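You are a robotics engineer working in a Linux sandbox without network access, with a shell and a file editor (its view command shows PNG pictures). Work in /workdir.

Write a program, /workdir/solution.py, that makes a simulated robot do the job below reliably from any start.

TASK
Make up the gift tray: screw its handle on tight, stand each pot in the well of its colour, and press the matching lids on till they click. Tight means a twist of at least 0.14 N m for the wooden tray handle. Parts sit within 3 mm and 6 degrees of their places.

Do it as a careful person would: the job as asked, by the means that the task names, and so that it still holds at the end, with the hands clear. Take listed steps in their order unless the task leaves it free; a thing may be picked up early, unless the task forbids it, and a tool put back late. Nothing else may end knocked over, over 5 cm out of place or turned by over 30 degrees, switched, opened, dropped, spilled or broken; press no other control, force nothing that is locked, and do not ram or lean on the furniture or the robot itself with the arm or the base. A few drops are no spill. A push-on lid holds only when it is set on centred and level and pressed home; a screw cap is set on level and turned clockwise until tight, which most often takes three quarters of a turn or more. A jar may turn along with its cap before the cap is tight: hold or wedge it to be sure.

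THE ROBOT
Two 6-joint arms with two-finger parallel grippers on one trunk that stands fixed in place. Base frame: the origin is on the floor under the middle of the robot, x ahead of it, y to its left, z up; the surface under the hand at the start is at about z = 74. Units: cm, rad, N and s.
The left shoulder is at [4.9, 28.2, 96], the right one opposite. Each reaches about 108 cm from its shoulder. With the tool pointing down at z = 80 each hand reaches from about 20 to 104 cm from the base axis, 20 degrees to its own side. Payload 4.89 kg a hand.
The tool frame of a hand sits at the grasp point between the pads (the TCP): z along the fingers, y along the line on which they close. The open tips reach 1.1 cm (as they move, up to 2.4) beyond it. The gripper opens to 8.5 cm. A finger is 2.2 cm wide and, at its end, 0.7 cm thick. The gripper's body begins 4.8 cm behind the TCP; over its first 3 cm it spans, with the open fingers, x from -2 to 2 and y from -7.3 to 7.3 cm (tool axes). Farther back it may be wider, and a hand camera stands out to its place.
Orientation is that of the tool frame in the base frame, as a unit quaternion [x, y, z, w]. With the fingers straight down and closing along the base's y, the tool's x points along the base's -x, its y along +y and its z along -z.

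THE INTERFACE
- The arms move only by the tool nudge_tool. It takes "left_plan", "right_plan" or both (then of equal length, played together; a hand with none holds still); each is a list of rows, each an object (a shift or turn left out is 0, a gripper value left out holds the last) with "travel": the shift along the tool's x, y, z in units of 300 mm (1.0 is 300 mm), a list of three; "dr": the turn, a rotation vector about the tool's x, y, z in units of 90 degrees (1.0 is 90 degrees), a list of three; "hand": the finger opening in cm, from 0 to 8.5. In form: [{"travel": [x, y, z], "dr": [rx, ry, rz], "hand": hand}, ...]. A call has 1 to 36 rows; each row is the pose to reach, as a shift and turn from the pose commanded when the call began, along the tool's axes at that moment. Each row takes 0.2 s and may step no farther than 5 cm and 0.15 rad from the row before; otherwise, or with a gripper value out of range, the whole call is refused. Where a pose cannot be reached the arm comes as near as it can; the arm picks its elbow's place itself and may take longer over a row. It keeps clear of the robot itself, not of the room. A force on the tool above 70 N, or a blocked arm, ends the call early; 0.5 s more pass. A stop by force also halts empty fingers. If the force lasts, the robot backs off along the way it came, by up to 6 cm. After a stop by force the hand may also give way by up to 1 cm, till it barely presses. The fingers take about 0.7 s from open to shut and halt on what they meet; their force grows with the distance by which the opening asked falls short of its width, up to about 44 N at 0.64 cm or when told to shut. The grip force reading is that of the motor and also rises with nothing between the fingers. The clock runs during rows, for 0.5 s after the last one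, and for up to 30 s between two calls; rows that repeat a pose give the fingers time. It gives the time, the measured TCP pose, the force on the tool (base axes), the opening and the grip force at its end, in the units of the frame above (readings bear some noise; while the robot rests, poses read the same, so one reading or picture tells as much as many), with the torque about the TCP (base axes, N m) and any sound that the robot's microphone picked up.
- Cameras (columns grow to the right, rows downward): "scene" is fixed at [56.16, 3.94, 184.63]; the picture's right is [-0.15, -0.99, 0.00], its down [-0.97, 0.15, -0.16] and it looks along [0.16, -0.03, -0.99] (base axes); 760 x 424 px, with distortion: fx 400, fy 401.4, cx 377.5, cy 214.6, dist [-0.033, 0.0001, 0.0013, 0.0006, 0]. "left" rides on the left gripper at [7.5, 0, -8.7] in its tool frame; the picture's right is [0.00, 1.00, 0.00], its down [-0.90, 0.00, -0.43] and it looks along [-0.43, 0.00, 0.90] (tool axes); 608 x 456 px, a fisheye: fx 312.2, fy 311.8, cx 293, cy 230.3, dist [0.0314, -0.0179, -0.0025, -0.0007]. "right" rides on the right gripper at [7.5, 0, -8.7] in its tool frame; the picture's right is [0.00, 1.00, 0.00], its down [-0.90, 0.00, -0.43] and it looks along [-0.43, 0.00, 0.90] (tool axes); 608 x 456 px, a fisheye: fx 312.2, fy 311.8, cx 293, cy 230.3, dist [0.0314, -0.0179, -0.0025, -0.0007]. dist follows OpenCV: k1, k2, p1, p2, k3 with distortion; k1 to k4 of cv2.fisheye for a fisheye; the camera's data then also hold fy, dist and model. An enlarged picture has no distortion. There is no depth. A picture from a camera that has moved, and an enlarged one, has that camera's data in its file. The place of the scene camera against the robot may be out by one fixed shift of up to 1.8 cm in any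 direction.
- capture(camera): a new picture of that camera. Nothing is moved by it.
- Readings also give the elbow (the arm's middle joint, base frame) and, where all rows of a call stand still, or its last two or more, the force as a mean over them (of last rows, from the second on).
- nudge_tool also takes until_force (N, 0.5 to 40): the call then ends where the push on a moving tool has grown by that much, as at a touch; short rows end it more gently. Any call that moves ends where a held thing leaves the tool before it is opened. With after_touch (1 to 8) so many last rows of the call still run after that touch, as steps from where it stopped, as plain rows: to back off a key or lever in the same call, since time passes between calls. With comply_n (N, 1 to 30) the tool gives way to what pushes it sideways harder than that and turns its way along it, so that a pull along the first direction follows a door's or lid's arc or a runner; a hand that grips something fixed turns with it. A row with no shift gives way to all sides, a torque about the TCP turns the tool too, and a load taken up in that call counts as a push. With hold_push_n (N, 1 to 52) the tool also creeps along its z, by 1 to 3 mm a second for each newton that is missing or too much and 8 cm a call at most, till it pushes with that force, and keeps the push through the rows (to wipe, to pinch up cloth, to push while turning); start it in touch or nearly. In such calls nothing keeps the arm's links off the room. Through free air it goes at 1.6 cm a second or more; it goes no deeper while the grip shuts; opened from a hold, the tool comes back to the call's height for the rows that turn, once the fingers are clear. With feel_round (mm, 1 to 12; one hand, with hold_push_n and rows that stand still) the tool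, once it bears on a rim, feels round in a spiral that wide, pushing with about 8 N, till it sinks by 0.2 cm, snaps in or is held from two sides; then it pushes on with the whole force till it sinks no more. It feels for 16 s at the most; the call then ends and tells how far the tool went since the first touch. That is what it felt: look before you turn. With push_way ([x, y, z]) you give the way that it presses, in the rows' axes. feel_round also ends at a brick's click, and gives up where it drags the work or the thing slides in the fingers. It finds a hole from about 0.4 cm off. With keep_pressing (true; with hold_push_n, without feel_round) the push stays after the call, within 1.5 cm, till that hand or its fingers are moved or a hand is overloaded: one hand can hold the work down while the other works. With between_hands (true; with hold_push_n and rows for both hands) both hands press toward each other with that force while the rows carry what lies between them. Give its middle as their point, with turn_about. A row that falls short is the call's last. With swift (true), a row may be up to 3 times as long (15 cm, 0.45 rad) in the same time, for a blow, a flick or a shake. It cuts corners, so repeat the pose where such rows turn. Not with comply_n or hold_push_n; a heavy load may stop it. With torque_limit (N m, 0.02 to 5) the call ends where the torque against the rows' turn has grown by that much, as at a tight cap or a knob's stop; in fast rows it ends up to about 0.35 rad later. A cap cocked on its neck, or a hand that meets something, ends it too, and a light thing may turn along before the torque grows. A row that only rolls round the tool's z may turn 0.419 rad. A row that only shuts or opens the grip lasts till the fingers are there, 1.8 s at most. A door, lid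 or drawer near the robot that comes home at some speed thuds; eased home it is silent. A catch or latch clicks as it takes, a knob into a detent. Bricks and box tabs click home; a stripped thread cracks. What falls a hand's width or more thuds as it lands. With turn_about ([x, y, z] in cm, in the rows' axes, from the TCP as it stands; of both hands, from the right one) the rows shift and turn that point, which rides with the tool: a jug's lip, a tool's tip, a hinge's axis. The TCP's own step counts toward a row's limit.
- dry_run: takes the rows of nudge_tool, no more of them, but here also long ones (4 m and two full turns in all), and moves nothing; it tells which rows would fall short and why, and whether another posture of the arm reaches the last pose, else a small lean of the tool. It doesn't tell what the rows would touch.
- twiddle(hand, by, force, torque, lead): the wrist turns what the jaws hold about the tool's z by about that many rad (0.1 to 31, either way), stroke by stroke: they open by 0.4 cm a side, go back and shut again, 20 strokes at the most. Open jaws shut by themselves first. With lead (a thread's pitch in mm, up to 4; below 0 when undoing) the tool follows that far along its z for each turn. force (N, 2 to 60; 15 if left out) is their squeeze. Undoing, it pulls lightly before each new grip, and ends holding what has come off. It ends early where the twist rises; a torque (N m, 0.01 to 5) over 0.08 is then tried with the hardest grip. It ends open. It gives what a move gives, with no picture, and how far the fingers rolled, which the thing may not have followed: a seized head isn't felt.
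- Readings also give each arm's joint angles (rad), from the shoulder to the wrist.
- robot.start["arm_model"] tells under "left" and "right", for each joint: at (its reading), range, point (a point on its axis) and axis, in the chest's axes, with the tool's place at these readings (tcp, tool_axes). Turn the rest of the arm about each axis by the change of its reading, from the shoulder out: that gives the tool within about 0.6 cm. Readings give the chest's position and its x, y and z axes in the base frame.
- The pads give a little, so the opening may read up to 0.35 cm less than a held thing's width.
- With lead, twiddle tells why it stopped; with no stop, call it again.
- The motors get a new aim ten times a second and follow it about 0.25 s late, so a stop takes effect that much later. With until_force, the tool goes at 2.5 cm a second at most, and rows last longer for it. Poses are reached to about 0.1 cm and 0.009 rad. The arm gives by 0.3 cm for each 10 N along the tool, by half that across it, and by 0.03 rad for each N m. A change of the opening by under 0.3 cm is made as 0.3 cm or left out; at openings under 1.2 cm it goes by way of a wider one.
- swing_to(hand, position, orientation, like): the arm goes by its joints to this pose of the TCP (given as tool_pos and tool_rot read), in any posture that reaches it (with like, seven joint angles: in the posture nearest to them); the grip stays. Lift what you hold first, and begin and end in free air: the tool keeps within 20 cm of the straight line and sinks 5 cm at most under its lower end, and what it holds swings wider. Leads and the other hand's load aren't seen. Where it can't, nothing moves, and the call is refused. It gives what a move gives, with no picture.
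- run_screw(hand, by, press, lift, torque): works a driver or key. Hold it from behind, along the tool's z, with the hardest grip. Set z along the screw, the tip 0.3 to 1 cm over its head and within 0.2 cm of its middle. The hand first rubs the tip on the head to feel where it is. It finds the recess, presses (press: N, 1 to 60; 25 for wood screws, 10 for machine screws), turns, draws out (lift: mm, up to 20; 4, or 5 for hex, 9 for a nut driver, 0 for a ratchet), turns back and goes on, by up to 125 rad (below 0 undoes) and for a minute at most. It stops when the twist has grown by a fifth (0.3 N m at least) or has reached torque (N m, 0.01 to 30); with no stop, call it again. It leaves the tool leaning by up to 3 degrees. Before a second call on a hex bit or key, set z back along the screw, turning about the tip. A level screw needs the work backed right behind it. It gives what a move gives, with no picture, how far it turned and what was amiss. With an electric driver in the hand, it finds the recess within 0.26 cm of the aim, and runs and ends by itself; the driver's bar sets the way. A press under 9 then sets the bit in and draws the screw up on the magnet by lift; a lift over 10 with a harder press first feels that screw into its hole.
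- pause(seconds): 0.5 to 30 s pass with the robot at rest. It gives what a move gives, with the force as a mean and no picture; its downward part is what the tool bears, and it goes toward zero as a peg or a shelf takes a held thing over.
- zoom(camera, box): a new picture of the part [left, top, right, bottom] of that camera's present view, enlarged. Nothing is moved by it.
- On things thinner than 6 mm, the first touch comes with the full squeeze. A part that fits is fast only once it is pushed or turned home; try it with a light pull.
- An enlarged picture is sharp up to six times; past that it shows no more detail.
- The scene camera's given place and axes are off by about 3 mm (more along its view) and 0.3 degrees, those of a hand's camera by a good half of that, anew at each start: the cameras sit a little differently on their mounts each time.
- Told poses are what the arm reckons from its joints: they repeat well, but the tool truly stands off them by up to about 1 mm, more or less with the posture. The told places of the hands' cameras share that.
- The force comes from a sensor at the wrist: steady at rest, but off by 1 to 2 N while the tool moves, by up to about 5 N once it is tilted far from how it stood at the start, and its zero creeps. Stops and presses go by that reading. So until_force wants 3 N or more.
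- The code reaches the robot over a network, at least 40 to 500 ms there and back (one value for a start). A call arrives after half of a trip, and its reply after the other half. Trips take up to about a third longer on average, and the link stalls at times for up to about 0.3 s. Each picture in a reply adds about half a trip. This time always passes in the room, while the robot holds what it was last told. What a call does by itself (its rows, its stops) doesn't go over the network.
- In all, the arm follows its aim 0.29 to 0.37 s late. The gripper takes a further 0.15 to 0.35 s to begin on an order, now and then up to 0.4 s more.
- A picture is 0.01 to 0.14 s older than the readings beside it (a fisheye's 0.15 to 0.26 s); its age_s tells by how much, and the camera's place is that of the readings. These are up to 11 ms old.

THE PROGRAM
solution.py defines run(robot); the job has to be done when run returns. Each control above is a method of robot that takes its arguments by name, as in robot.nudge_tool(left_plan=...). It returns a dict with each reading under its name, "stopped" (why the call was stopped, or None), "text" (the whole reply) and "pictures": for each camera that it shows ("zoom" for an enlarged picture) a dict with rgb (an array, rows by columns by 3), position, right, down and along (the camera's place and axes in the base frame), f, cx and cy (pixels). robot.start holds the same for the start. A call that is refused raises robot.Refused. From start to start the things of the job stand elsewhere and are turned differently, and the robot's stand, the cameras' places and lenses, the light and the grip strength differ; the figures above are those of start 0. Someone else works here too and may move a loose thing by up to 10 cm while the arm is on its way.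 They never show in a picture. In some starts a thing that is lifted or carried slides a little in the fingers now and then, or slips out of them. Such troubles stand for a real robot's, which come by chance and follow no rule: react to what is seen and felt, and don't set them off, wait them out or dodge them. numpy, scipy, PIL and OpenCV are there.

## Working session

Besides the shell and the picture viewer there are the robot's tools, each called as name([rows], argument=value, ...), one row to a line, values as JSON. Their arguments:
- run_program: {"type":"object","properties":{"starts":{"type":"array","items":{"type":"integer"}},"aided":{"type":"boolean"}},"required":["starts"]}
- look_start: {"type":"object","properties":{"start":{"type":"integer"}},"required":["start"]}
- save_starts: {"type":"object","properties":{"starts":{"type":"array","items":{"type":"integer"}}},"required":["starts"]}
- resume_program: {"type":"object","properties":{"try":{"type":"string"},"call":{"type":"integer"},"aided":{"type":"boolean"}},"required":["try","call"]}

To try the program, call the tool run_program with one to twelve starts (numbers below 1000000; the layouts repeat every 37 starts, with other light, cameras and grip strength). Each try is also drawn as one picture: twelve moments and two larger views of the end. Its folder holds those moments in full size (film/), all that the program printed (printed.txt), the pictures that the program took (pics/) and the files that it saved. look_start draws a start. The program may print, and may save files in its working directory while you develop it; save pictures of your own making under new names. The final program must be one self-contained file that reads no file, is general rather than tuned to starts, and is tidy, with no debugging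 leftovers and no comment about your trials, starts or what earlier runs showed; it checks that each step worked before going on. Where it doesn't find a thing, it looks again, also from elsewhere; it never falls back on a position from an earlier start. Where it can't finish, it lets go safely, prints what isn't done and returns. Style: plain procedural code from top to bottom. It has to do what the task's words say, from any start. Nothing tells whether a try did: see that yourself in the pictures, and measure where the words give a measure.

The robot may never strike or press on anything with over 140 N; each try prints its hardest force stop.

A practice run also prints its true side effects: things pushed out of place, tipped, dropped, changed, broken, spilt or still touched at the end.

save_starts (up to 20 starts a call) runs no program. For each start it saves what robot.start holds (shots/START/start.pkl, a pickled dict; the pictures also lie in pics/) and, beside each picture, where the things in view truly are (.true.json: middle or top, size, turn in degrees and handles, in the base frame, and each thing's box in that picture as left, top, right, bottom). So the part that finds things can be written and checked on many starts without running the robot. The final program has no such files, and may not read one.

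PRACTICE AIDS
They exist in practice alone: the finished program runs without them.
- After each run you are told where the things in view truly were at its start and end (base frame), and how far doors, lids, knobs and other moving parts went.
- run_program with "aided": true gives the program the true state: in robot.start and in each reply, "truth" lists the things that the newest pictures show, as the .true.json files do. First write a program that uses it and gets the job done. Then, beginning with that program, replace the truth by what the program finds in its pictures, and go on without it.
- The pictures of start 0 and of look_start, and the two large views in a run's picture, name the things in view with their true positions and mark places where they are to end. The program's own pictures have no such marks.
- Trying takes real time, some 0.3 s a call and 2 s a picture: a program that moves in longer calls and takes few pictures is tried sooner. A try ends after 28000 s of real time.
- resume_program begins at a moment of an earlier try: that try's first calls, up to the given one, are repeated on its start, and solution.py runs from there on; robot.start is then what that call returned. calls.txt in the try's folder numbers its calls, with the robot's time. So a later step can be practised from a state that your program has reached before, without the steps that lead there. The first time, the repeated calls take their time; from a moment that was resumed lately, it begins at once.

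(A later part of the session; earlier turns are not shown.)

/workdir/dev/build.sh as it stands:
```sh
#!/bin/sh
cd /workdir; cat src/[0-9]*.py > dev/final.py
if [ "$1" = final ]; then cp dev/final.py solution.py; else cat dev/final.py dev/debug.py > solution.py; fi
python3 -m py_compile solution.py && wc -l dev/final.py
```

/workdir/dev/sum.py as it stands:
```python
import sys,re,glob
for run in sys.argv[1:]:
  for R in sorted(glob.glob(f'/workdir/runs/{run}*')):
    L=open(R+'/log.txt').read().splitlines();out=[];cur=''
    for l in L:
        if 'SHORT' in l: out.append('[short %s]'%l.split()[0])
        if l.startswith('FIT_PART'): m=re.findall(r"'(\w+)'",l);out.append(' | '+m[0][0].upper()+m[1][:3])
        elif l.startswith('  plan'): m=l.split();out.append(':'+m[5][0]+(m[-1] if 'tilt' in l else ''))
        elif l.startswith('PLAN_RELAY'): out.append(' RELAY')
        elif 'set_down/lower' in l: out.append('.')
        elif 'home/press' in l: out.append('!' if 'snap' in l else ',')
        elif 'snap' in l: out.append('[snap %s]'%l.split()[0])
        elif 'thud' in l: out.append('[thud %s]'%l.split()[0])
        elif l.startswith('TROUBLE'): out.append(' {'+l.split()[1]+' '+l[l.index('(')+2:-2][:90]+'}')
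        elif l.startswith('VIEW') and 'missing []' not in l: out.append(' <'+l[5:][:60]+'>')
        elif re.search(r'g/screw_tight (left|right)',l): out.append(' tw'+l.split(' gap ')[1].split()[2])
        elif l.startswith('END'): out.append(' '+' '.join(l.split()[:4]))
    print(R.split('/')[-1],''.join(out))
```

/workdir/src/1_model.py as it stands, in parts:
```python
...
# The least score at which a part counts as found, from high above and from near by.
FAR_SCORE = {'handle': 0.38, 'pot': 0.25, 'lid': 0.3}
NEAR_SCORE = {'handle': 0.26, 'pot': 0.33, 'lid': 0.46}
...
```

run_program(starts=[44,41], aided=true)

```text
start 44: the program ran to its end; ended at 103 s after 53 calls; force stops 0; side effects: none; picture: runs/027_start44/film.png
truly, at the start (base frame, cm): wooden gift tray middle [73.0, -10.8, 75.7], turned -93.0 degrees; red band pot middle [92.8, 20.2, 76.1], turned -14.0 degrees; blue band pot middle [79.7, 25.8, 76.1], turned 135.0 degrees; yellow band pot middle [79.4, 6.5, 76.1], turned -75.0 degrees; purple band pot middle [71.0, 26.2, 76.1], turned 147.0 degrees; green band pot middle [72.6, 9.4, 76.1], turned -180.0 degrees; orange band pot middle [88.2, 10.1, 76.1], turned 3.0 degrees; white band pot middle [91.4, 0.4, 76.1], turned 7.0 degrees; black band pot middle [74.5, 17.3, 76.1], turned 174.0 degrees; red pot lid middle [66.8, -39.1, 74.6], turned -95.0 degrees; blue pot lid middle [91.4, -25.7, 74.6], turned -2.0 degrees; yellow pot lid middle [87.4, -33.0, 74.6], turned 88.0 degrees; purple pot lid middle [98.7, -40.9, 74.6], turned 86.0 degrees; green pot lid middle [78.2, -31.4, 74.6], turned 151.0 degrees; orange pot lid middle [66.1, -48.4, 74.6], turned -156.0 degrees; white pot lid middle [85.5, -41.1,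 74.6], turned 146.0 degrees
truly, at the end (base frame, cm): wooden gift tray middle [73.0, -10.8, 75.7], turned -93.0 degrees; red band pot middle [92.8, 20.2, 76.1], turned -14.0 degrees; blue band pot middle [79.7, 25.8, 76.1], turned 135.0 degrees; yellow band pot middle [79.4, 6.5, 76.1], turned -75.0 degrees; purple band pot middle [71.0, 26.2, 76.1], turned 147.0 degrees; green band pot middle [72.6, 9.4, 76.1], turned -180.0 degrees; orange band pot middle [88.2, 10.1, 76.1], turned 3.0 degrees; white band pot middle [91.4, 0.4, 76.1], turned 7.0 degrees; black band pot middle [74.5, 17.3, 76.1], turned 174.0 degrees; red pot lid middle [66.8, -39.1, 74.6], turned -95.0 degrees; blue pot lid middle [91.4, -25.7, 74.6], turned -2.0 degrees; yellow pot lid middle [87.4, -33.0, 74.6], turned 88.0 degrees; purple pot lid middle [98.7, -40.9, 74.6], turned 86.0 degrees; green pot lid middle [78.2, -31.4, 74.6], turned 151.0 degrees; orange pot lid middle [66.1, -48.4, 74.6], turned -156.0 degrees; white pot lid middle [85.5, -41.1, 74.6], turned 146.0 degrees

start 41: the program ran to its end; ended at 113 s after 59 calls; force stops 0; side effects: none; picture: runs/027_start41/film.png
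truly, at the start (base frame, cm): wooden gift tray middle [84.2, 1.6, 75.7], turned -90.0 degrees; red band pot middle [66.0, 28.9, 76.1], turned -150.0 degrees; blue band pot middle [67.1, 16.6, 76.1], turned 128.0 degrees; yellow band pot middle [92.6, 21.1, 76.1], turned -52.0 degrees; purple band pot middle [74.2, 36.1, 76.1], turned 18.0 degrees; green band pot middle [83.7, 19.7, 76.1], turned -117.0 degrees; orange band pot middle [102.6, 26.9, 76.1], turned -66.0 degrees; white band pot middle [92.9, 34.4, 76.1], turned 141.0 degrees; black band pot middle [71.1, -17.3, 76.1], turned 148.0 degrees; red pot lid middle [64.0, -30.6, 74.6], turned 139.0 degrees; blue pot lid middle [92.7, -20.8, 74.6], turned -170.0 degrees; yellow pot lid middle [80.9, -21.7, 74.6], turned 50.0 degrees; purple pot lid middle [85.2, -32.9, 74.6], turned 101.0 degrees; green pot lid middle [63.9, -6.2, 74.6], turned 110.0 degrees; orange pot lid middle [62.3, -17.0, 74.6], turned -105.0 degrees; white pot lid middle [97.7, -36.9, 74.6], turned 86.0 degrees
truly, at the end (base frame, cm): wooden gift tray middle [84.2, 1.6, 75.7], turned -90.0 degrees; red band pot middle [66.0, 28.9, 76.1], turned -150.0 degrees; blue band pot middle [67.1, 16.6, 76.1], turned 128.0 degrees; yellow band pot middle [92.6, 21.1, 76.1], turned -52.0 degrees; purple band pot middle [74.2, 36.1, 76.1], turned 18.0 degrees; green band pot middle [83.7, 19.7, 76.1], turned -117.0 degrees; orange band pot middle [102.6, 26.9, 76.1], turned -66.0 degrees; white band pot middle [92.9, 34.4, 76.1], turned 141.0 degrees; black band pot middle [71.1, -17.3, 76.1], turned 148.0 degrees; red pot lid middle [64.0, -30.6, 74.6], turned 139.0 degrees; blue pot lid middle [92.7, -20.8, 74.6], turned -170.0 degrees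; yellow pot lid middle [80.9, -21.7, 74.6], turned 50.0 degrees; purple pot lid middle [85.2, -32.9, 74.6], turned 101.0 degrees; green pot lid middle [63.9, -6.2, 74.6], turned 110.0 degrees; orange pot lid middle [62.3, -17.0, 74.6], turned -105.0 degrees; white pot lid middle [97.7, -36.9, 74.6], turned 86.0 degrees
```

```bash
cd /workdir; grep -hE "VIEW|find_parts" runs/027*/log.txt | awk '/VIEW/{print ""; print} /find_parts/{printf "%s ", $5}'; python3 -c "
import cv2,numpy as np
cv2.imwrite('tmp/a.png',np.vstack([cv2.imread('runs/027_start%d/view%s.jpg'%(s,[f for f in __import__('os').listdir('runs/027_start%d'%s) if f.startswith('view') and f.endswith('jpg')][0][4:8])) for s in (44,41)]))"; ls -la tmp/a.png
```

```text
0.56 0.61 0.64 0.57 0.57 0.59 0.56 0.50 0.19 0.17 0.14 0.20 0.68 0.62 0.58 0.69 0.68 0.65 0.58 0.64 0.17 0.14 0.15 0.11 0.59 0.24 0.17 0.27 0.28 
VIEW #3 missing []
0.62 0.57 0.53 0.61 0.63 0.63 0.60 0.54 0.28 0.19 0.16 0.17 0.67 0.75 0.65 0.66 0.65 0.65 0.65 0.65 0.30 0.22 0.15 0.15 0.57 0.27 0.26 0.24 0.23 
VIEW #2 missing []
-rw-r--r-- 1 agent agent 1446422 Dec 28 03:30 tmp/a.png
```

View /workdir/tmp/a.png

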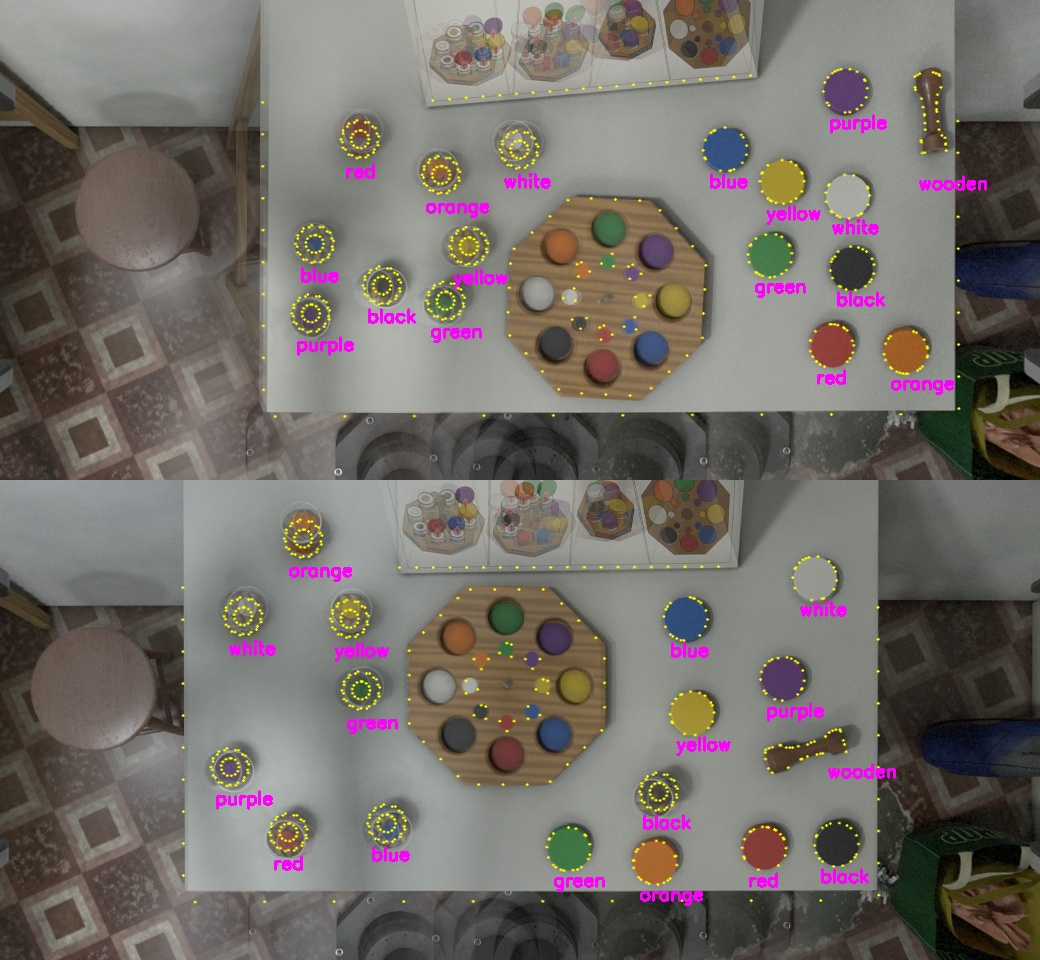

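```bash
cd /workdir; sed -i "s/FAR_SCORE = {'handle': 0.38, 'pot': 0.25, 'lid': 0.3}/FAR_SCORE = {'handle': 0.38, 'pot': 0.3, 'lid': 0.36}/" src/1_model.py; dev/build.sh; rm -rf old/src_v4; cp -r src old/src_v4
```

```text
1335 dev/final.py
```

run_program(starts=[44,46,47,48,49,50,51,52])

```text
start 44: the program ran to its end; ended at 1072 s after 474 calls; force stops 0; side effects: none; picture: runs/028_start44/film.png
truly, at the start (base frame, cm): wooden gift tray middle [73.0, -10.8, 75.7], turned -93.0 degrees; red band pot middle [92.8, 20.2, 76.1], turned -14.0 degrees; blue band pot middle [79.7, 25.8, 76.1], turned 135.0 degrees; yellow band pot middle [79.4, 6.5, 76.1], turned -75.0 degrees; purple band pot middle [71.0, 26.2, 76.1], turned 147.0 degrees; green band pot middle [72.6, 9.4, 76.1], turned -180.0 degrees; orange band pot middle [88.2, 10.1, 76.1], turned 3.0 degrees; white band pot middle [91.4, 0.4, 76.1], turned 7.0 degrees; black band pot middle [74.5, 17.3, 76.1], turned 174.0 degrees; red pot lid middle [66.8, -39.1, 74.6], turned -95.0 degrees; blue pot lid middle [91.4, -25.7, 74.6], turned -2.0 degrees; yellow pot lid middle [87.4, -33.0, 74.6], turned 88.0 degrees; purple pot lid middle [98.7, -40.9, 74.6], turned 86.0 degrees; green pot lid middle [78.2, -31.4, 74.6], turned 151.0 degrees; orange pot lid middle [66.1, -48.4, 74.6], turned -156.0 degrees; white pot lid middle [85.5, -41.1, 74.6], turned 146.0 degrees
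truly, at the end (base frame, cm): wooden gift tray middle [72.9, -10.9, 75.7], turned -93.0 degrees; red band pot middle [64.4, -10.3, 76.8], turned -88.0 degrees; blue band pot middle [66.6, -16.4, 76.8], turned 164.0 degrees; yellow band pot middle [72.3, -19.2, 76.8], turned -58.0 degrees; purple band pot middle [78.4, -17.2, 76.8], turned 149.0 degrees; green band pot middle [81.3, -11.3, 76.8], turned 170.0 degrees; orange band pot middle [79.1, -5.2, 76.8], turned 42.0 degrees; white band pot middle [73.5, -2.4, 76.8], turned 24.0 degrees; black band pot middle [67.2, -4.6, 76.8], turned 144.0 degrees; red pot lid middle [64.4, -10.3, 78.6], turned -101.0 degrees; blue pot lid middle [66.6, -16.4, 78.6], turned -48.0 degrees; yellow pot lid middle [72.3, -19.2, 78.6], turned 82.0 degrees; purple pot lid middle [78.4, -17.2, 78.6], turned 139.0 degrees; green pot lid middle [81.3, -11.3, 78.6], turned 108.0 degrees; orange pot lid middle [79.1, -5.2, 78.6], turned -171.0 degrees; white pot lid middle [73.5, -2.4, 78.6], turned 124.0 degrees
The gift tray is made up.

start 46: the program ran to its end; ended at 1046 s after 465 calls; force stops 0; side effects: none; picture: runs/028_start46/film.png
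truly, at the start (base frame, cm): wooden gift tray middle [80.5, -1.5, 75.7], turned -90.0 degrees; red band pot middle [98.8, 24.7, 76.1], turned 142.0 degrees; blue band pot middle [63.6, 14.6, 76.1], turned -60.0 degrees; yellow band pot middle [89.6, 34.5, 76.1], turned -153.0 degrees; purple band pot middle [67.4, 38.0, 76.1], turned -79.0 degrees; green band pot middle [80.7, 31.1, 76.1], turned 18.0 degrees; orange band pot middle [85.1, 22.2, 76.1], turned 68.0 degrees; white band pot middle [65.7, 27.4, 76.1], turned 67.0 degrees; black band pot middle [76.7, 21.7, 76.1], turned -162.0 degrees; red pot lid middle [69.5, -26.1, 74.6], turned -93.0 degrees; blue pot lid middle [91.9, -19.7, 74.6], turned -107.0 degrees; yellow pot lid middle [62.7, -5.1, 74.6], turned 107.0 degrees; purple pot lid middle [101.2, -30.3, 74.6], turned 16.0 degrees; green pot lid middle [93.2, -38.5, 74.6], turned -79.0 degrees; orange pot lid middle [61.6, -19.2, 74.6], turned -76.0 degrees; white pot lid middle [84.6, -35.2, 74.6], turned -112.0 degrees
truly, at the end (base frame, cm): wooden gift tray middle [80.4, -1.4, 75.7], turned -90.0 degrees; red band pot middle [71.9, -1.4, 76.8], turned 122.0 degrees; blue band pot middle [74.3, -7.3, 76.8], turned -128.0 degrees; yellow band pot middle [80.3, -9.8, 76.8], turned -125.0 degrees; purple band pot middle [86.3, -7.3, 76.8], turned -95.0 degrees; green band pot middle [88.8, -1.4, 76.8], turned 51.0 degrees; orange band pot middle [86.3, 4.6, 76.8], turned 165.0 degrees; white band pot middle [80.5, 7.1, 76.8], turned 3.0 degrees; black band pot middle [74.4, 4.6, 76.8], turned 130.0 degrees; red pot lid middle [71.9, -1.4, 78.6], turned -109.0 degrees; blue pot lid middle [74.3, -7.3, 78.6], turned -155.0 degrees; yellow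 pot lid middle [80.3, -9.8, 78.6], turned 151.0 degrees; purple pot lid middle [86.3, -7.3, 78.6], turned 32.0 degrees; green pot lid middle [88.8, -1.4, 78.6], turned 93.0 degrees; orange pot lid middle [86.3, 4.6, 78.6], turned -15.0 degrees; white pot lid middle [80.5, 7.1, 78.6], turned -98.0 degrees
The gift tray is made up.

start 47: the program ran to its end; ended at 1522 s after 634 calls; force stops 0; side effects: gift lid green on the floor; picture: runs/028_start47/film.png
truly, at the start (base frame, cm): wooden gift tray middle [84.0, 5.6, 75.7], turned -175.0 degrees; red band pot middle [65.1, 3.3, 76.1], turned -95.0 degrees; blue band pot middle [74.4, 33.4, 76.1], turned 67.0 degrees; yellow band pot middle [65.8, 23.4, 76.1], turned -180.0 degrees; purple band pot middle [64.2, 40.5, 76.1], turned 5.0 degrees; green band pot middle [74.2, 41.7, 76.1], turned -173.0 degrees; orange band pot middle [89.7, 38.4, 76.1], turned -11.0 degrees; white band pot middle [86.2, 24.7, 76.1], turned 127.0 degrees; black band pot middle [93.8, 25.9, 76.1], turned 5.0 degrees; red pot lid middle [65.2, -23.6, 74.6], turned 166.0 degrees; blue pot lid middle [85.2, -16.4, 74.6], turned -165.0 degrees; yellow pot lid middle [74.1, -15.9, 74.6], turned -17.0 degrees; purple pot lid middle [75.2, -23.7, 74.6], turned -176.0 degrees; green pot lid middle [63.2, -12.5, 74.6], turned -97.0 degrees; orange pot lid middle [93.9, -16.5, 74.6], turned 27.0 degrees; white pot lid middle [82.3, -31.7, 74.6], turned -102.0 degrees
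truly, at the end (base frame, cm): wooden gift tray middle [69.3, -5.6, 75.7], turned 162.0 degrees; red band pot middle [72.0, 2.3, 76.8], turned -26.0 degrees; blue band pot middle [65.5, 1.8, 76.8], turned 5.0 degrees; yellow band pot middle [61.1, -2.9, 76.8], turned 178.0 degrees; purple band pot middle [61.7, -9.4, 76.8], turned -81.0 degrees; green band pot middle [66.6, -13.7, 76.8], turned 60.0 degrees; orange band pot middle [73.1, -13.3, 76.8], turned -100.0 degrees; white band pot middle [77.4, -8.2, 76.8], turned 49.0 degrees; black band pot middle [76.8, -1.9, 76.8], turned -24.0 degrees; red pot lid middle [72.0, 2.3, 78.6], turned -104.0 degrees; blue pot lid middle [65.5, 1.8, 78.6], turned -67.0 degrees; yellow pot lid middle [61.1, -2.9, 78.6], turned -90.0 degrees; purple pot lid middle [61.7, -9.4, 78.6], turned -154.0 degrees; green pot lid middle [52.7, -14.6, 0.6], turned -69.0 degrees; orange pot lid middle [93.9, -16.5, 74.6], turned 27.0 degrees; white pot lid middle [78.8, -21.2, 74.6], turned -95.0 degrees
Trying again: there is no room to set down the white lid
Giving up: the green lid is nowhere to be seen
Not done: white lid, orange lid, green lid

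start 48: the program ran to its end; ended at 1153 s after 525 calls; force stops 0; side effects: none; picture: runs/028_start48/film.png
truly, at the start (base frame, cm): wooden gift tray middle [84.8, 0.3, 75.7], turned -97.0 degrees; red band pot middle [81.8, 27.5, 76.1], turned -109.0 degrees; blue band pot middle [91.0, 35.1, 76.1], turned 75.0 degrees; yellow band pot middle [65.1, 16.0, 76.1], turned 73.0 degrees; purple band pot middle [66.2, 35.9, 76.1], turned 88.0 degrees; green band pot middle [75.6, 36.0, 76.1], turned 77.0 degrees; orange band pot middle [63.4, 23.9, 76.1], turned -73.0 degrees; white band pot middle [101.0, 26.2, 76.1], turned 61.0 degrees; black band pot middle [65.4, 6.5, 76.1], turned -28.0 degrees; red pot lid middle [80.2, -31.9, 74.6], turned -33.0 degrees; blue pot lid middle [85.4, -22.7, 74.6], turned 172.0 degrees; yellow pot lid middle [96.0, -39.1, 74.6], turned -7.0 degrees; purple pot lid middle [84.9, -40.9, 74.6], turned 101.0 degrees; green pot lid middle [70.0, -19.2, 74.6], turned 93.0 degrees; orange pot lid middle [78.1, -21.5, 74.6], turned -90.0 degrees; white pot lid middle [94.4, -25.7, 74.6], turned -47.0 degrees
truly, at the end (base frame, cm): wooden gift tray middle [84.8, 0.3, 75.7], turned -97.0 degrees; red band pot middle [76.5, 1.4, 76.8], turned -173.0 degrees; blue band pot middle [78.1, -5.0, 76.8], turned 93.0 degrees; yellow band pot middle [83.8, -8.1, 76.8], turned 38.0 degrees; purple band pot middle [90.0, -6.4, 76.8], turned 89.0 degrees; green band pot middle [93.3, -0.6, 76.8], turned 151.0 degrees; orange band pot middle [91.4, 5.4, 76.8], turned 18.0 degrees; white band pot middle [85.8, 8.6, 76.8], turned 69.0 degrees; black band pot middle [79.6, 6.9, 76.8], turned -75.0 degrees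; red pot lid middle [76.5, 1.4, 78.6], turned -62.0 degrees; blue pot lid middle [78.1, -5.0, 78.6], turned 139.0 degrees; yellow pot lid middle [83.8, -8.1, 78.6], turned 39.0 degrees; purple pot lid middle [90.0, -6.4, 78.6], turned -165.0 degrees; green pot lid middle [93.3, -0.6, 78.6], turned -52.0 degrees; orange pot lid middle [91.4, 5.4, 78.6], turned -120.0 degrees; white pot lid middle [85.8, 8.6, 78.6], turned -45.0 degrees
Trying again: the tray is not where it was
The gift tray is made up.

start 49: the program ran to its end; ended at 1248 s after 517 calls; force stops 0; side effects: none; picture: runs/028_start49/film.png
truly, at the start (base frame, cm): wooden gift tray middle [85.5, 3.5, 75.7], turned -90.0 degrees; red band pot middle [72.4, 22.2, 76.1], turned 29.0 degrees; blue band pot middle [68.1, 9.3, 76.1], turned 145.0 degrees; yellow band pot middle [100.1, 23.4, 76.1], turned -120.0 degrees; purple band pot middle [69.8, 44.5, 76.1], turned 136.0 degrees; green band pot middle [89.8, 30.6, 76.1], turned -19.0 degrees; orange band pot middle [73.7, 31.4, 76.1], turned 63.0 degrees; white band pot middle [82.7, 40.7, 76.1], turned -39.0 degrees; black band pot middle [91.0, 22.4, 76.1], turned -52.0 degrees; red pot lid middle [79.4, -27.6, 74.6], turned 7.0 degrees; blue pot lid middle [68.0, -1.2, 74.6], turned 73.0 degrees; yellow pot lid middle [90.1, -34.6, 74.6], turned -128.0 degrees; purple pot lid middle [92.8, -14.5, 74.6], turned 65.0 degrees; green pot lid middle [95.7, -25.8, 74.6], turned -3.0 degrees; orange pot lid middle [79.2, -19.0, 74.6], turned 174.0 degrees; white pot lid middle [65.5, -19.8, 74.6], turned -50.0 degrees
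truly, at the end (base frame, cm): wooden gift tray middle [85.4, 3.6, 75.7], turned -90.0 degrees; red band pot middle [77.0, 3.6, 76.8], turned -52.0 degrees; blue band pot middle [79.4, -2.3, 76.8], turned 121.0 degrees; yellow band pot middle [85.4, -4.9, 76.8], turned -88.0 degrees; purple band pot middle [91.4, -2.5, 76.8], turned 144.0 degrees; green band pot middle [93.9, 3.5, 76.8], turned -14.0 degrees; orange band pot middle [91.5, 9.5, 76.8], turned 163.0 degrees; white band pot middle [85.4, 12.0, 76.8], turned -106.0 degrees; black band pot middle [79.5, 9.6, 76.8], turned -100.0 degrees; red pot lid middle [77.0, 3.6, 78.6], turned 8.0 degrees; blue pot lid middle [79.4, -2.3, 78.6], turned 29.0 degrees; yellow pot lid middle [85.4, -4.9, 78.6], turned -128.0 degrees; purple pot lid middle [91.4, -2.5, 78.6], turned 77.0 degrees; green pot lid middle [93.9, 3.5, 78.6], turned -119.0 degrees; orange pot lid middle [91.5, 9.5, 78.6], turned -174.0 degrees; white pot lid middle [85.4, 12.0, 78.6], turned 53.0 degrees
Trying again: the orange pot is not where it was
The gift tray is made up.

start 50: the program ran to its end; ended at 1220 s after 521 calls; force stops 0; side effects: none; picture: runs/028_start50/film.png
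truly, at the start (base frame, cm): wooden gift tray middle [81.7, -4.5, 75.7], turned -88.0 degrees; red band pot middle [76.9, 26.8, 76.1], turned -6.0 degrees; blue band pot middle [90.4, 14.1, 76.1], turned 111.0 degrees; yellow band pot middle [99.7, 18.5, 76.1], turned 149.0 degrees; purple band pot middle [62.1, 18.8, 76.1], turned -5.0 degrees; green band pot middle [69.8, 31.3, 76.1], turned 109.0 degrees; orange band pot middle [62.8, 8.3, 76.1], turned -170.0 degrees; white band pot middle [85.5, 29.9, 76.1], turned -153.0 degrees; black band pot middle [73.1, 15.4, 76.1], turned -39.0 degrees; red pot lid middle [64.2, -15.9, 74.6], turned -176.0 degrees; blue pot lid middle [96.7, -43.4, 74.6], turned 73.0 degrees; yellow pot lid middle [76.1, -43.5, 74.6], turned 143.0 degrees; purple pot lid middle [83.4, -27.9, 74.6], turned -80.0 degrees; green pot lid middle [65.0, -43.6, 74.6], turned -67.0 degrees; orange pot lid middle [91.7, -25.3, 74.6], turned 84.0 degrees; white pot lid middle [72.8, -34.8, 74.6], turned -81.0 degrees
truly, at the end (base frame, cm): wooden gift tray middle [81.8, -4.5, 75.7], turned -88.0 degrees; red band pot middle [73.4, -4.8, 76.8], turned -28.0 degrees; blue band pot middle [76.0, -10.6, 76.8], turned 73.0 degrees; yellow band pot middle [82.2, -12.9, 76.8], turned 148.0 degrees; purple band pot middle [88.0, -10.2, 76.8], turned -77.0 degrees; green band pot middle [90.3, -4.3, 76.8], turned 134.0 degrees; orange band pot middle [87.5, 1.7, 76.8], turned 132.0 degrees; white band pot middle [81.7, 3.9, 76.8], turned 141.0 degrees; black band pot middle [75.6, 1.2, 76.8], turned -94.0 degrees; red pot lid middle [73.4, -4.8, 78.6], turned -159.0 degrees; blue pot lid middle [76.0, -10.6, 78.6], turned 42.0 degrees; yellow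 pot lid middle [82.2, -12.9, 78.6], turned -88.0 degrees; purple pot lid middle [88.0, -10.2, 78.6], turned -171.0 degrees; green pot lid middle [90.3, -4.3, 78.6], turned -121.0 degrees; orange pot lid middle [87.5, 1.7, 78.6], turned 61.0 degrees; white pot lid middle [81.7, 3.9, 78.6], turned -104.0 degrees
Trying again: the wooden handle is not where it was
The gift tray is made up.

start 51: the program ran to its end; ended at 1098 s after 464 calls; force stops 0; side effects: none; picture: runs/028_start51/film.png
truly, at the start (base frame, cm): wooden gift tray middle [82.7, 7.8, 75.7], turned -93.0 degrees; red band pot middle [93.4, 44.3, 76.1], turned -44.0 degrees; blue band pot middle [65.2, 33.7, 76.1], turned 61.0 degrees; yellow band pot middle [87.7, 34.0, 76.1], turned 60.0 degrees; purple band pot middle [61.1, 44.2, 76.1], turned 58.0 degrees; green band pot middle [77.6, 33.3, 76.1], turned -99.0 degrees; orange band pot middle [70.7, 45.0, 76.1], turned -102.0 degrees; white band pot middle [90.0, 26.0, 76.1], turned -36.0 degrees; black band pot middle [64.5, 21.9, 76.1], turned -22.0 degrees; red pot lid middle [63.9, 1.1, 74.6], turned -169.0 degrees; blue pot lid middle [68.2, -19.4, 74.6], turned 84.0 degrees; yellow pot lid middle [74.4, -10.5, 74.6], turned 158.0 degrees; purple pot lid middle [103.8, -23.4, 74.6], turned 4.0 degrees; green pot lid middle [64.4, -8.0, 74.6], turned -136.0 degrees; orange pot lid middle [83.8, -11.8, 74.6], turned 3.0 degrees; white pot lid middle [87.2, -19.9, 74.6], turned -85.0 degrees
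truly, at the end (base frame, cm): wooden gift tray middle [82.9, 7.6, 75.7], turned -94.0 degrees; red band pot middle [74.5, 8.2, 76.8], turned -118.0 degrees; blue band pot middle [76.6, 2.1, 76.8], turned -10.0 degrees; yellow band pot middle [82.3, -0.9, 76.8], turned 134.0 degrees; purple band pot middle [88.5, 1.4, 76.8], turned 68.0 degrees; green band pot middle [91.3, 7.2, 76.8], turned -166.0 degrees; orange band pot middle [89.2, 13.2, 76.8], turned -28.0 degrees; white band pot middle [83.4, 16.0, 76.8], turned -89.0 degrees; black band pot middle [77.4, 14.0, 76.8], turned -77.0 degrees; red pot lid middle [74.5, 8.2, 78.6], turned -179.0 degrees; blue pot lid middle [76.6, 2.1, 78.6], turned 26.0 degrees; yellow pot lid middle [82.3, -0.9, 78.6], turned -112.0 degrees; purple pot lid middle [88.5, 1.4, 78.6], turned 45.0 degrees; green pot lid middle [91.3, 7.2, 78.6], turned -79.0 degrees; orange pot lid middle [89.2, 13.2, 78.6], turned 49.0 degrees; white pot lid middle [83.4, 16.0, 78.6], turned -104.0 degrees
The gift tray is made up.

start 52: the program ran to its end; ended at 1001 s after 463 calls; force stops 0; side effects: none; picture: runs/028_start52/film.png
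truly, at the start (base frame, cm): wooden gift tray middle [80.5, -1.5, 75.7], turned -90.0 degrees; red band pot middle [84.2, 17.8, 76.1], turned -32.0 degrees; blue band pot middle [64.0, -5.5, 76.1], turned 175.0 degrees; yellow band pot middle [61.9, 13.3, 76.1], turned -4.0 degrees; purple band pot middle [67.8, 37.7, 76.1], turned 169.0 degrees; green band pot middle [72.9, 20.8, 76.1], turned 96.0 degrees; orange band pot middle [63.8, 26.4, 76.1], turned -124.0 degrees; white band pot middle [80.6, 28.2, 76.1], turned -145.0 degrees; black band pot middle [78.2, 36.8, 76.1], turned -7.0 degrees; red pot lid middle [85.0, -40.5, 74.6], turned 109.0 degrees; blue pot lid middle [98.8, -25.0, 74.6], turned 171.0 degrees; yellow pot lid middle [75.6, -19.0, 74.6], turned -167.0 degrees; purple pot lid middle [85.6, -28.8, 74.6], turned 174.0 degrees; green pot lid middle [62.8, -18.0, 74.6], turned -97.0 degrees; orange pot lid middle [65.8, -26.0, 74.6], turned 168.0 degrees; white pot lid middle [87.4, -19.9, 74.6], turned -116.0 degrees
truly, at the end (base frame, cm): wooden gift tray middle [80.4, -1.5, 75.7], turned -90.0 degrees; red band pot middle [72.1, -1.3, 76.8], turned -39.0 degrees; blue band pot middle [74.3, -7.4, 76.8], turned 151.0 degrees; yellow band pot middle [80.3, -9.9, 76.8], turned -29.0 degrees; purple band pot middle [86.3, -7.5, 76.8], turned 152.0 degrees; green band pot middle [89.0, -1.4, 76.8], turned 95.0 degrees; orange band pot middle [86.4, 4.5, 76.8], turned -54.0 degrees; white band pot middle [80.6, 7.0, 76.8], turned 154.0 degrees; black band pot middle [74.5, 4.5, 76.8], turned -72.0 degrees; red pot lid middle [72.1, -1.3, 78.6], turned 84.0 degrees; blue pot lid middle [74.3, -7.4, 78.6], turned 134.0 degrees; yellow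 pot lid middle [80.3, -9.9, 78.6], turned -180.0 degrees; purple pot lid middle [86.3, -7.5, 78.6], turned 146.0 degrees; green pot lid middle [89.0, -1.4, 78.6], turned 127.0 degrees; orange pot lid middle [86.4, 4.5, 78.6], turned -129.0 degrees; white pot lid middle [80.6, 7.0, 78.6], turned -156.0 degrees
The gift tray is made up.
```

```bash
cd /workdir && python3 dev/sum.py 028 | cut -c1-220 | head -120; ls runs/028_start47 | head -50
```

```text
028_start44  | Hwoo:N:l-55. tw12.008 tw12.008 tw0.663 tw0.0 | Ppur:l-15. | Pyel:r-0. | Pblu:l-0. | Pred:l-0. | Pbla:l-0. | Pwhi:r-15... | Pora:l-0. | Pgre:r-0. | Lpur:r-15.,! | Lyel:r-0.,! | Lblu:r-0.,,! | Lred:r-0.! | L
028_start46  | Hwoo:r-55. tw12.008 tw12.008 tw0.681 tw0.0 | Ppur:l-15. | Pyel:l-0. | Pblu:r-0. | Pred:l-15. | Pbla:l-0. | Pwhi:l-0. | Pora:l-0. | Pgre:l30. | Lpur:r30.,! | Lyel:r-0.,! | Lblu:r-8.,! | Lred:r-0.,! | Lbla:r
028_start47  | Hwoo:r-55. tw12.008 tw12.008 tw0.681 tw0.0 | Ppur:l-0. | Pyel:l-0. | Pblu:l-0. | Pred:l-0. | Pbla:l-8. | Pwhi:l-15. | Pora:l-15. | Pgre:l15. | Lpur:r-0.,! | Lyel:r-0.,! | Lblu:r-0.,,! | Lred:l-0.,! | Lbla:
028_start48  | Hwoo:r-55. tw12.008 tw12.008 tw2.566 tw0.0 | Ppur:l-22... | Pyel:r-0. | Pblu:l-0. | Pred:l-0. | Pbla:l-0. | Pwhi:l22 {#214 the tray is not where it was} | Pwhi:l-0. | Pora:l-8. | Pgre:l30. | Lpur:r-8.,,! |
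028_start49  | Hwoo:r-55. tw12.008 tw12.008 tw0.663 tw0.0 | Ppur:l-15. | Pyel:l-22. | Pblu:l-0. | Pred:l-0. | Pbla:l-0. | Pwhi:l-0. | Pora:l-8 {#210 the orange pot is not where it was} | Pora:l-8. | Pgre:l30. | Lpur:r-22
028_start50  | Hwoo:r-65 {#73 the wooden handle is not where it was} | Hwoo:N:r-55. tw12.008 tw12.008 tw0.96 tw0.0 | Ppur:r-0. | Pyel:l30. | Pblu:l8. | Pred:l-0. | Pbla:l-0. | Pwhi:l-0. | Pora:l8. | Pgre:r30. | Lpur:r8.,
028_start51  | Hwoo:r-55. tw12.008 tw12.008 tw1.065 tw0.0 | Ppur:l-8. | Pyel:l-0. | Pblu:l-0. | Pred:l-0. | Pbla:l-0. | Pwhi:l-0. | Pora:l-0. | Pgre:l-8. | Lpur:r30.,! | Lyel:l-0.,,! | Lblu:r-0.,,! | Lred:l-0.,,! | Lbla:
028_start52  | Hwoo:r-55. tw12.008 tw12.008 tw2.618 tw0.017 | Ppur:l-15. | Pyel:r-0. | Pblu:r-0. | Pred:l-0. | Pbla:l-0. | Pwhi:l-0. | Pora:l-0. | Pgre:r-8. | Lpur:r-0.,,! | Lyel:r-0.,! | Lblu:r-15.,! | Lred:r-0.! | Lbla
calls.txt
f0071_handle.jpg
f0071_handle.pk
f0440_lid.jpg
f0440_lid.pk
f0448_lid.jpg
f0448_lid.pk
f0457_lid.jpg
f0457_lid.pk
f0466_lid.jpg
f0466_lid.pk
f0475_lid.jpg
f0475_lid.pk
f0483_lid.jpg
f0483_lid.pk
f0492_lid.jpg
f0492_lid.pk
f0501_lid.jpg
f0501_lid.pk
f0510_lid.jpg
f0510_lid.pk
f0519_lid.jpg
f0519_lid.pk
f0531_lid.jpg
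f0531_lid.pk
f0542_lid.jpg
f0542_lid.pk
f0553_lid.jpg
f0553_lid.pk
f0561_lid.jpg
f0561_lid.pk
f0571_lid.jpg
f0571_lid.pk
f0582_lid.jpg
f0582_lid.pk
f0590_lid.jpg
f0590_lid.pk
f0598_lid.jpg
f0598_lid.pk
f0607_lid.jpg
f0607_lid.pk
f0615_lid.jpg
f0615_lid.pk
f0624_lid.jpg
f0624_lid.pk
f0632_lid.jpg
f0632_lid.pk
film
film.png
log.txt
```

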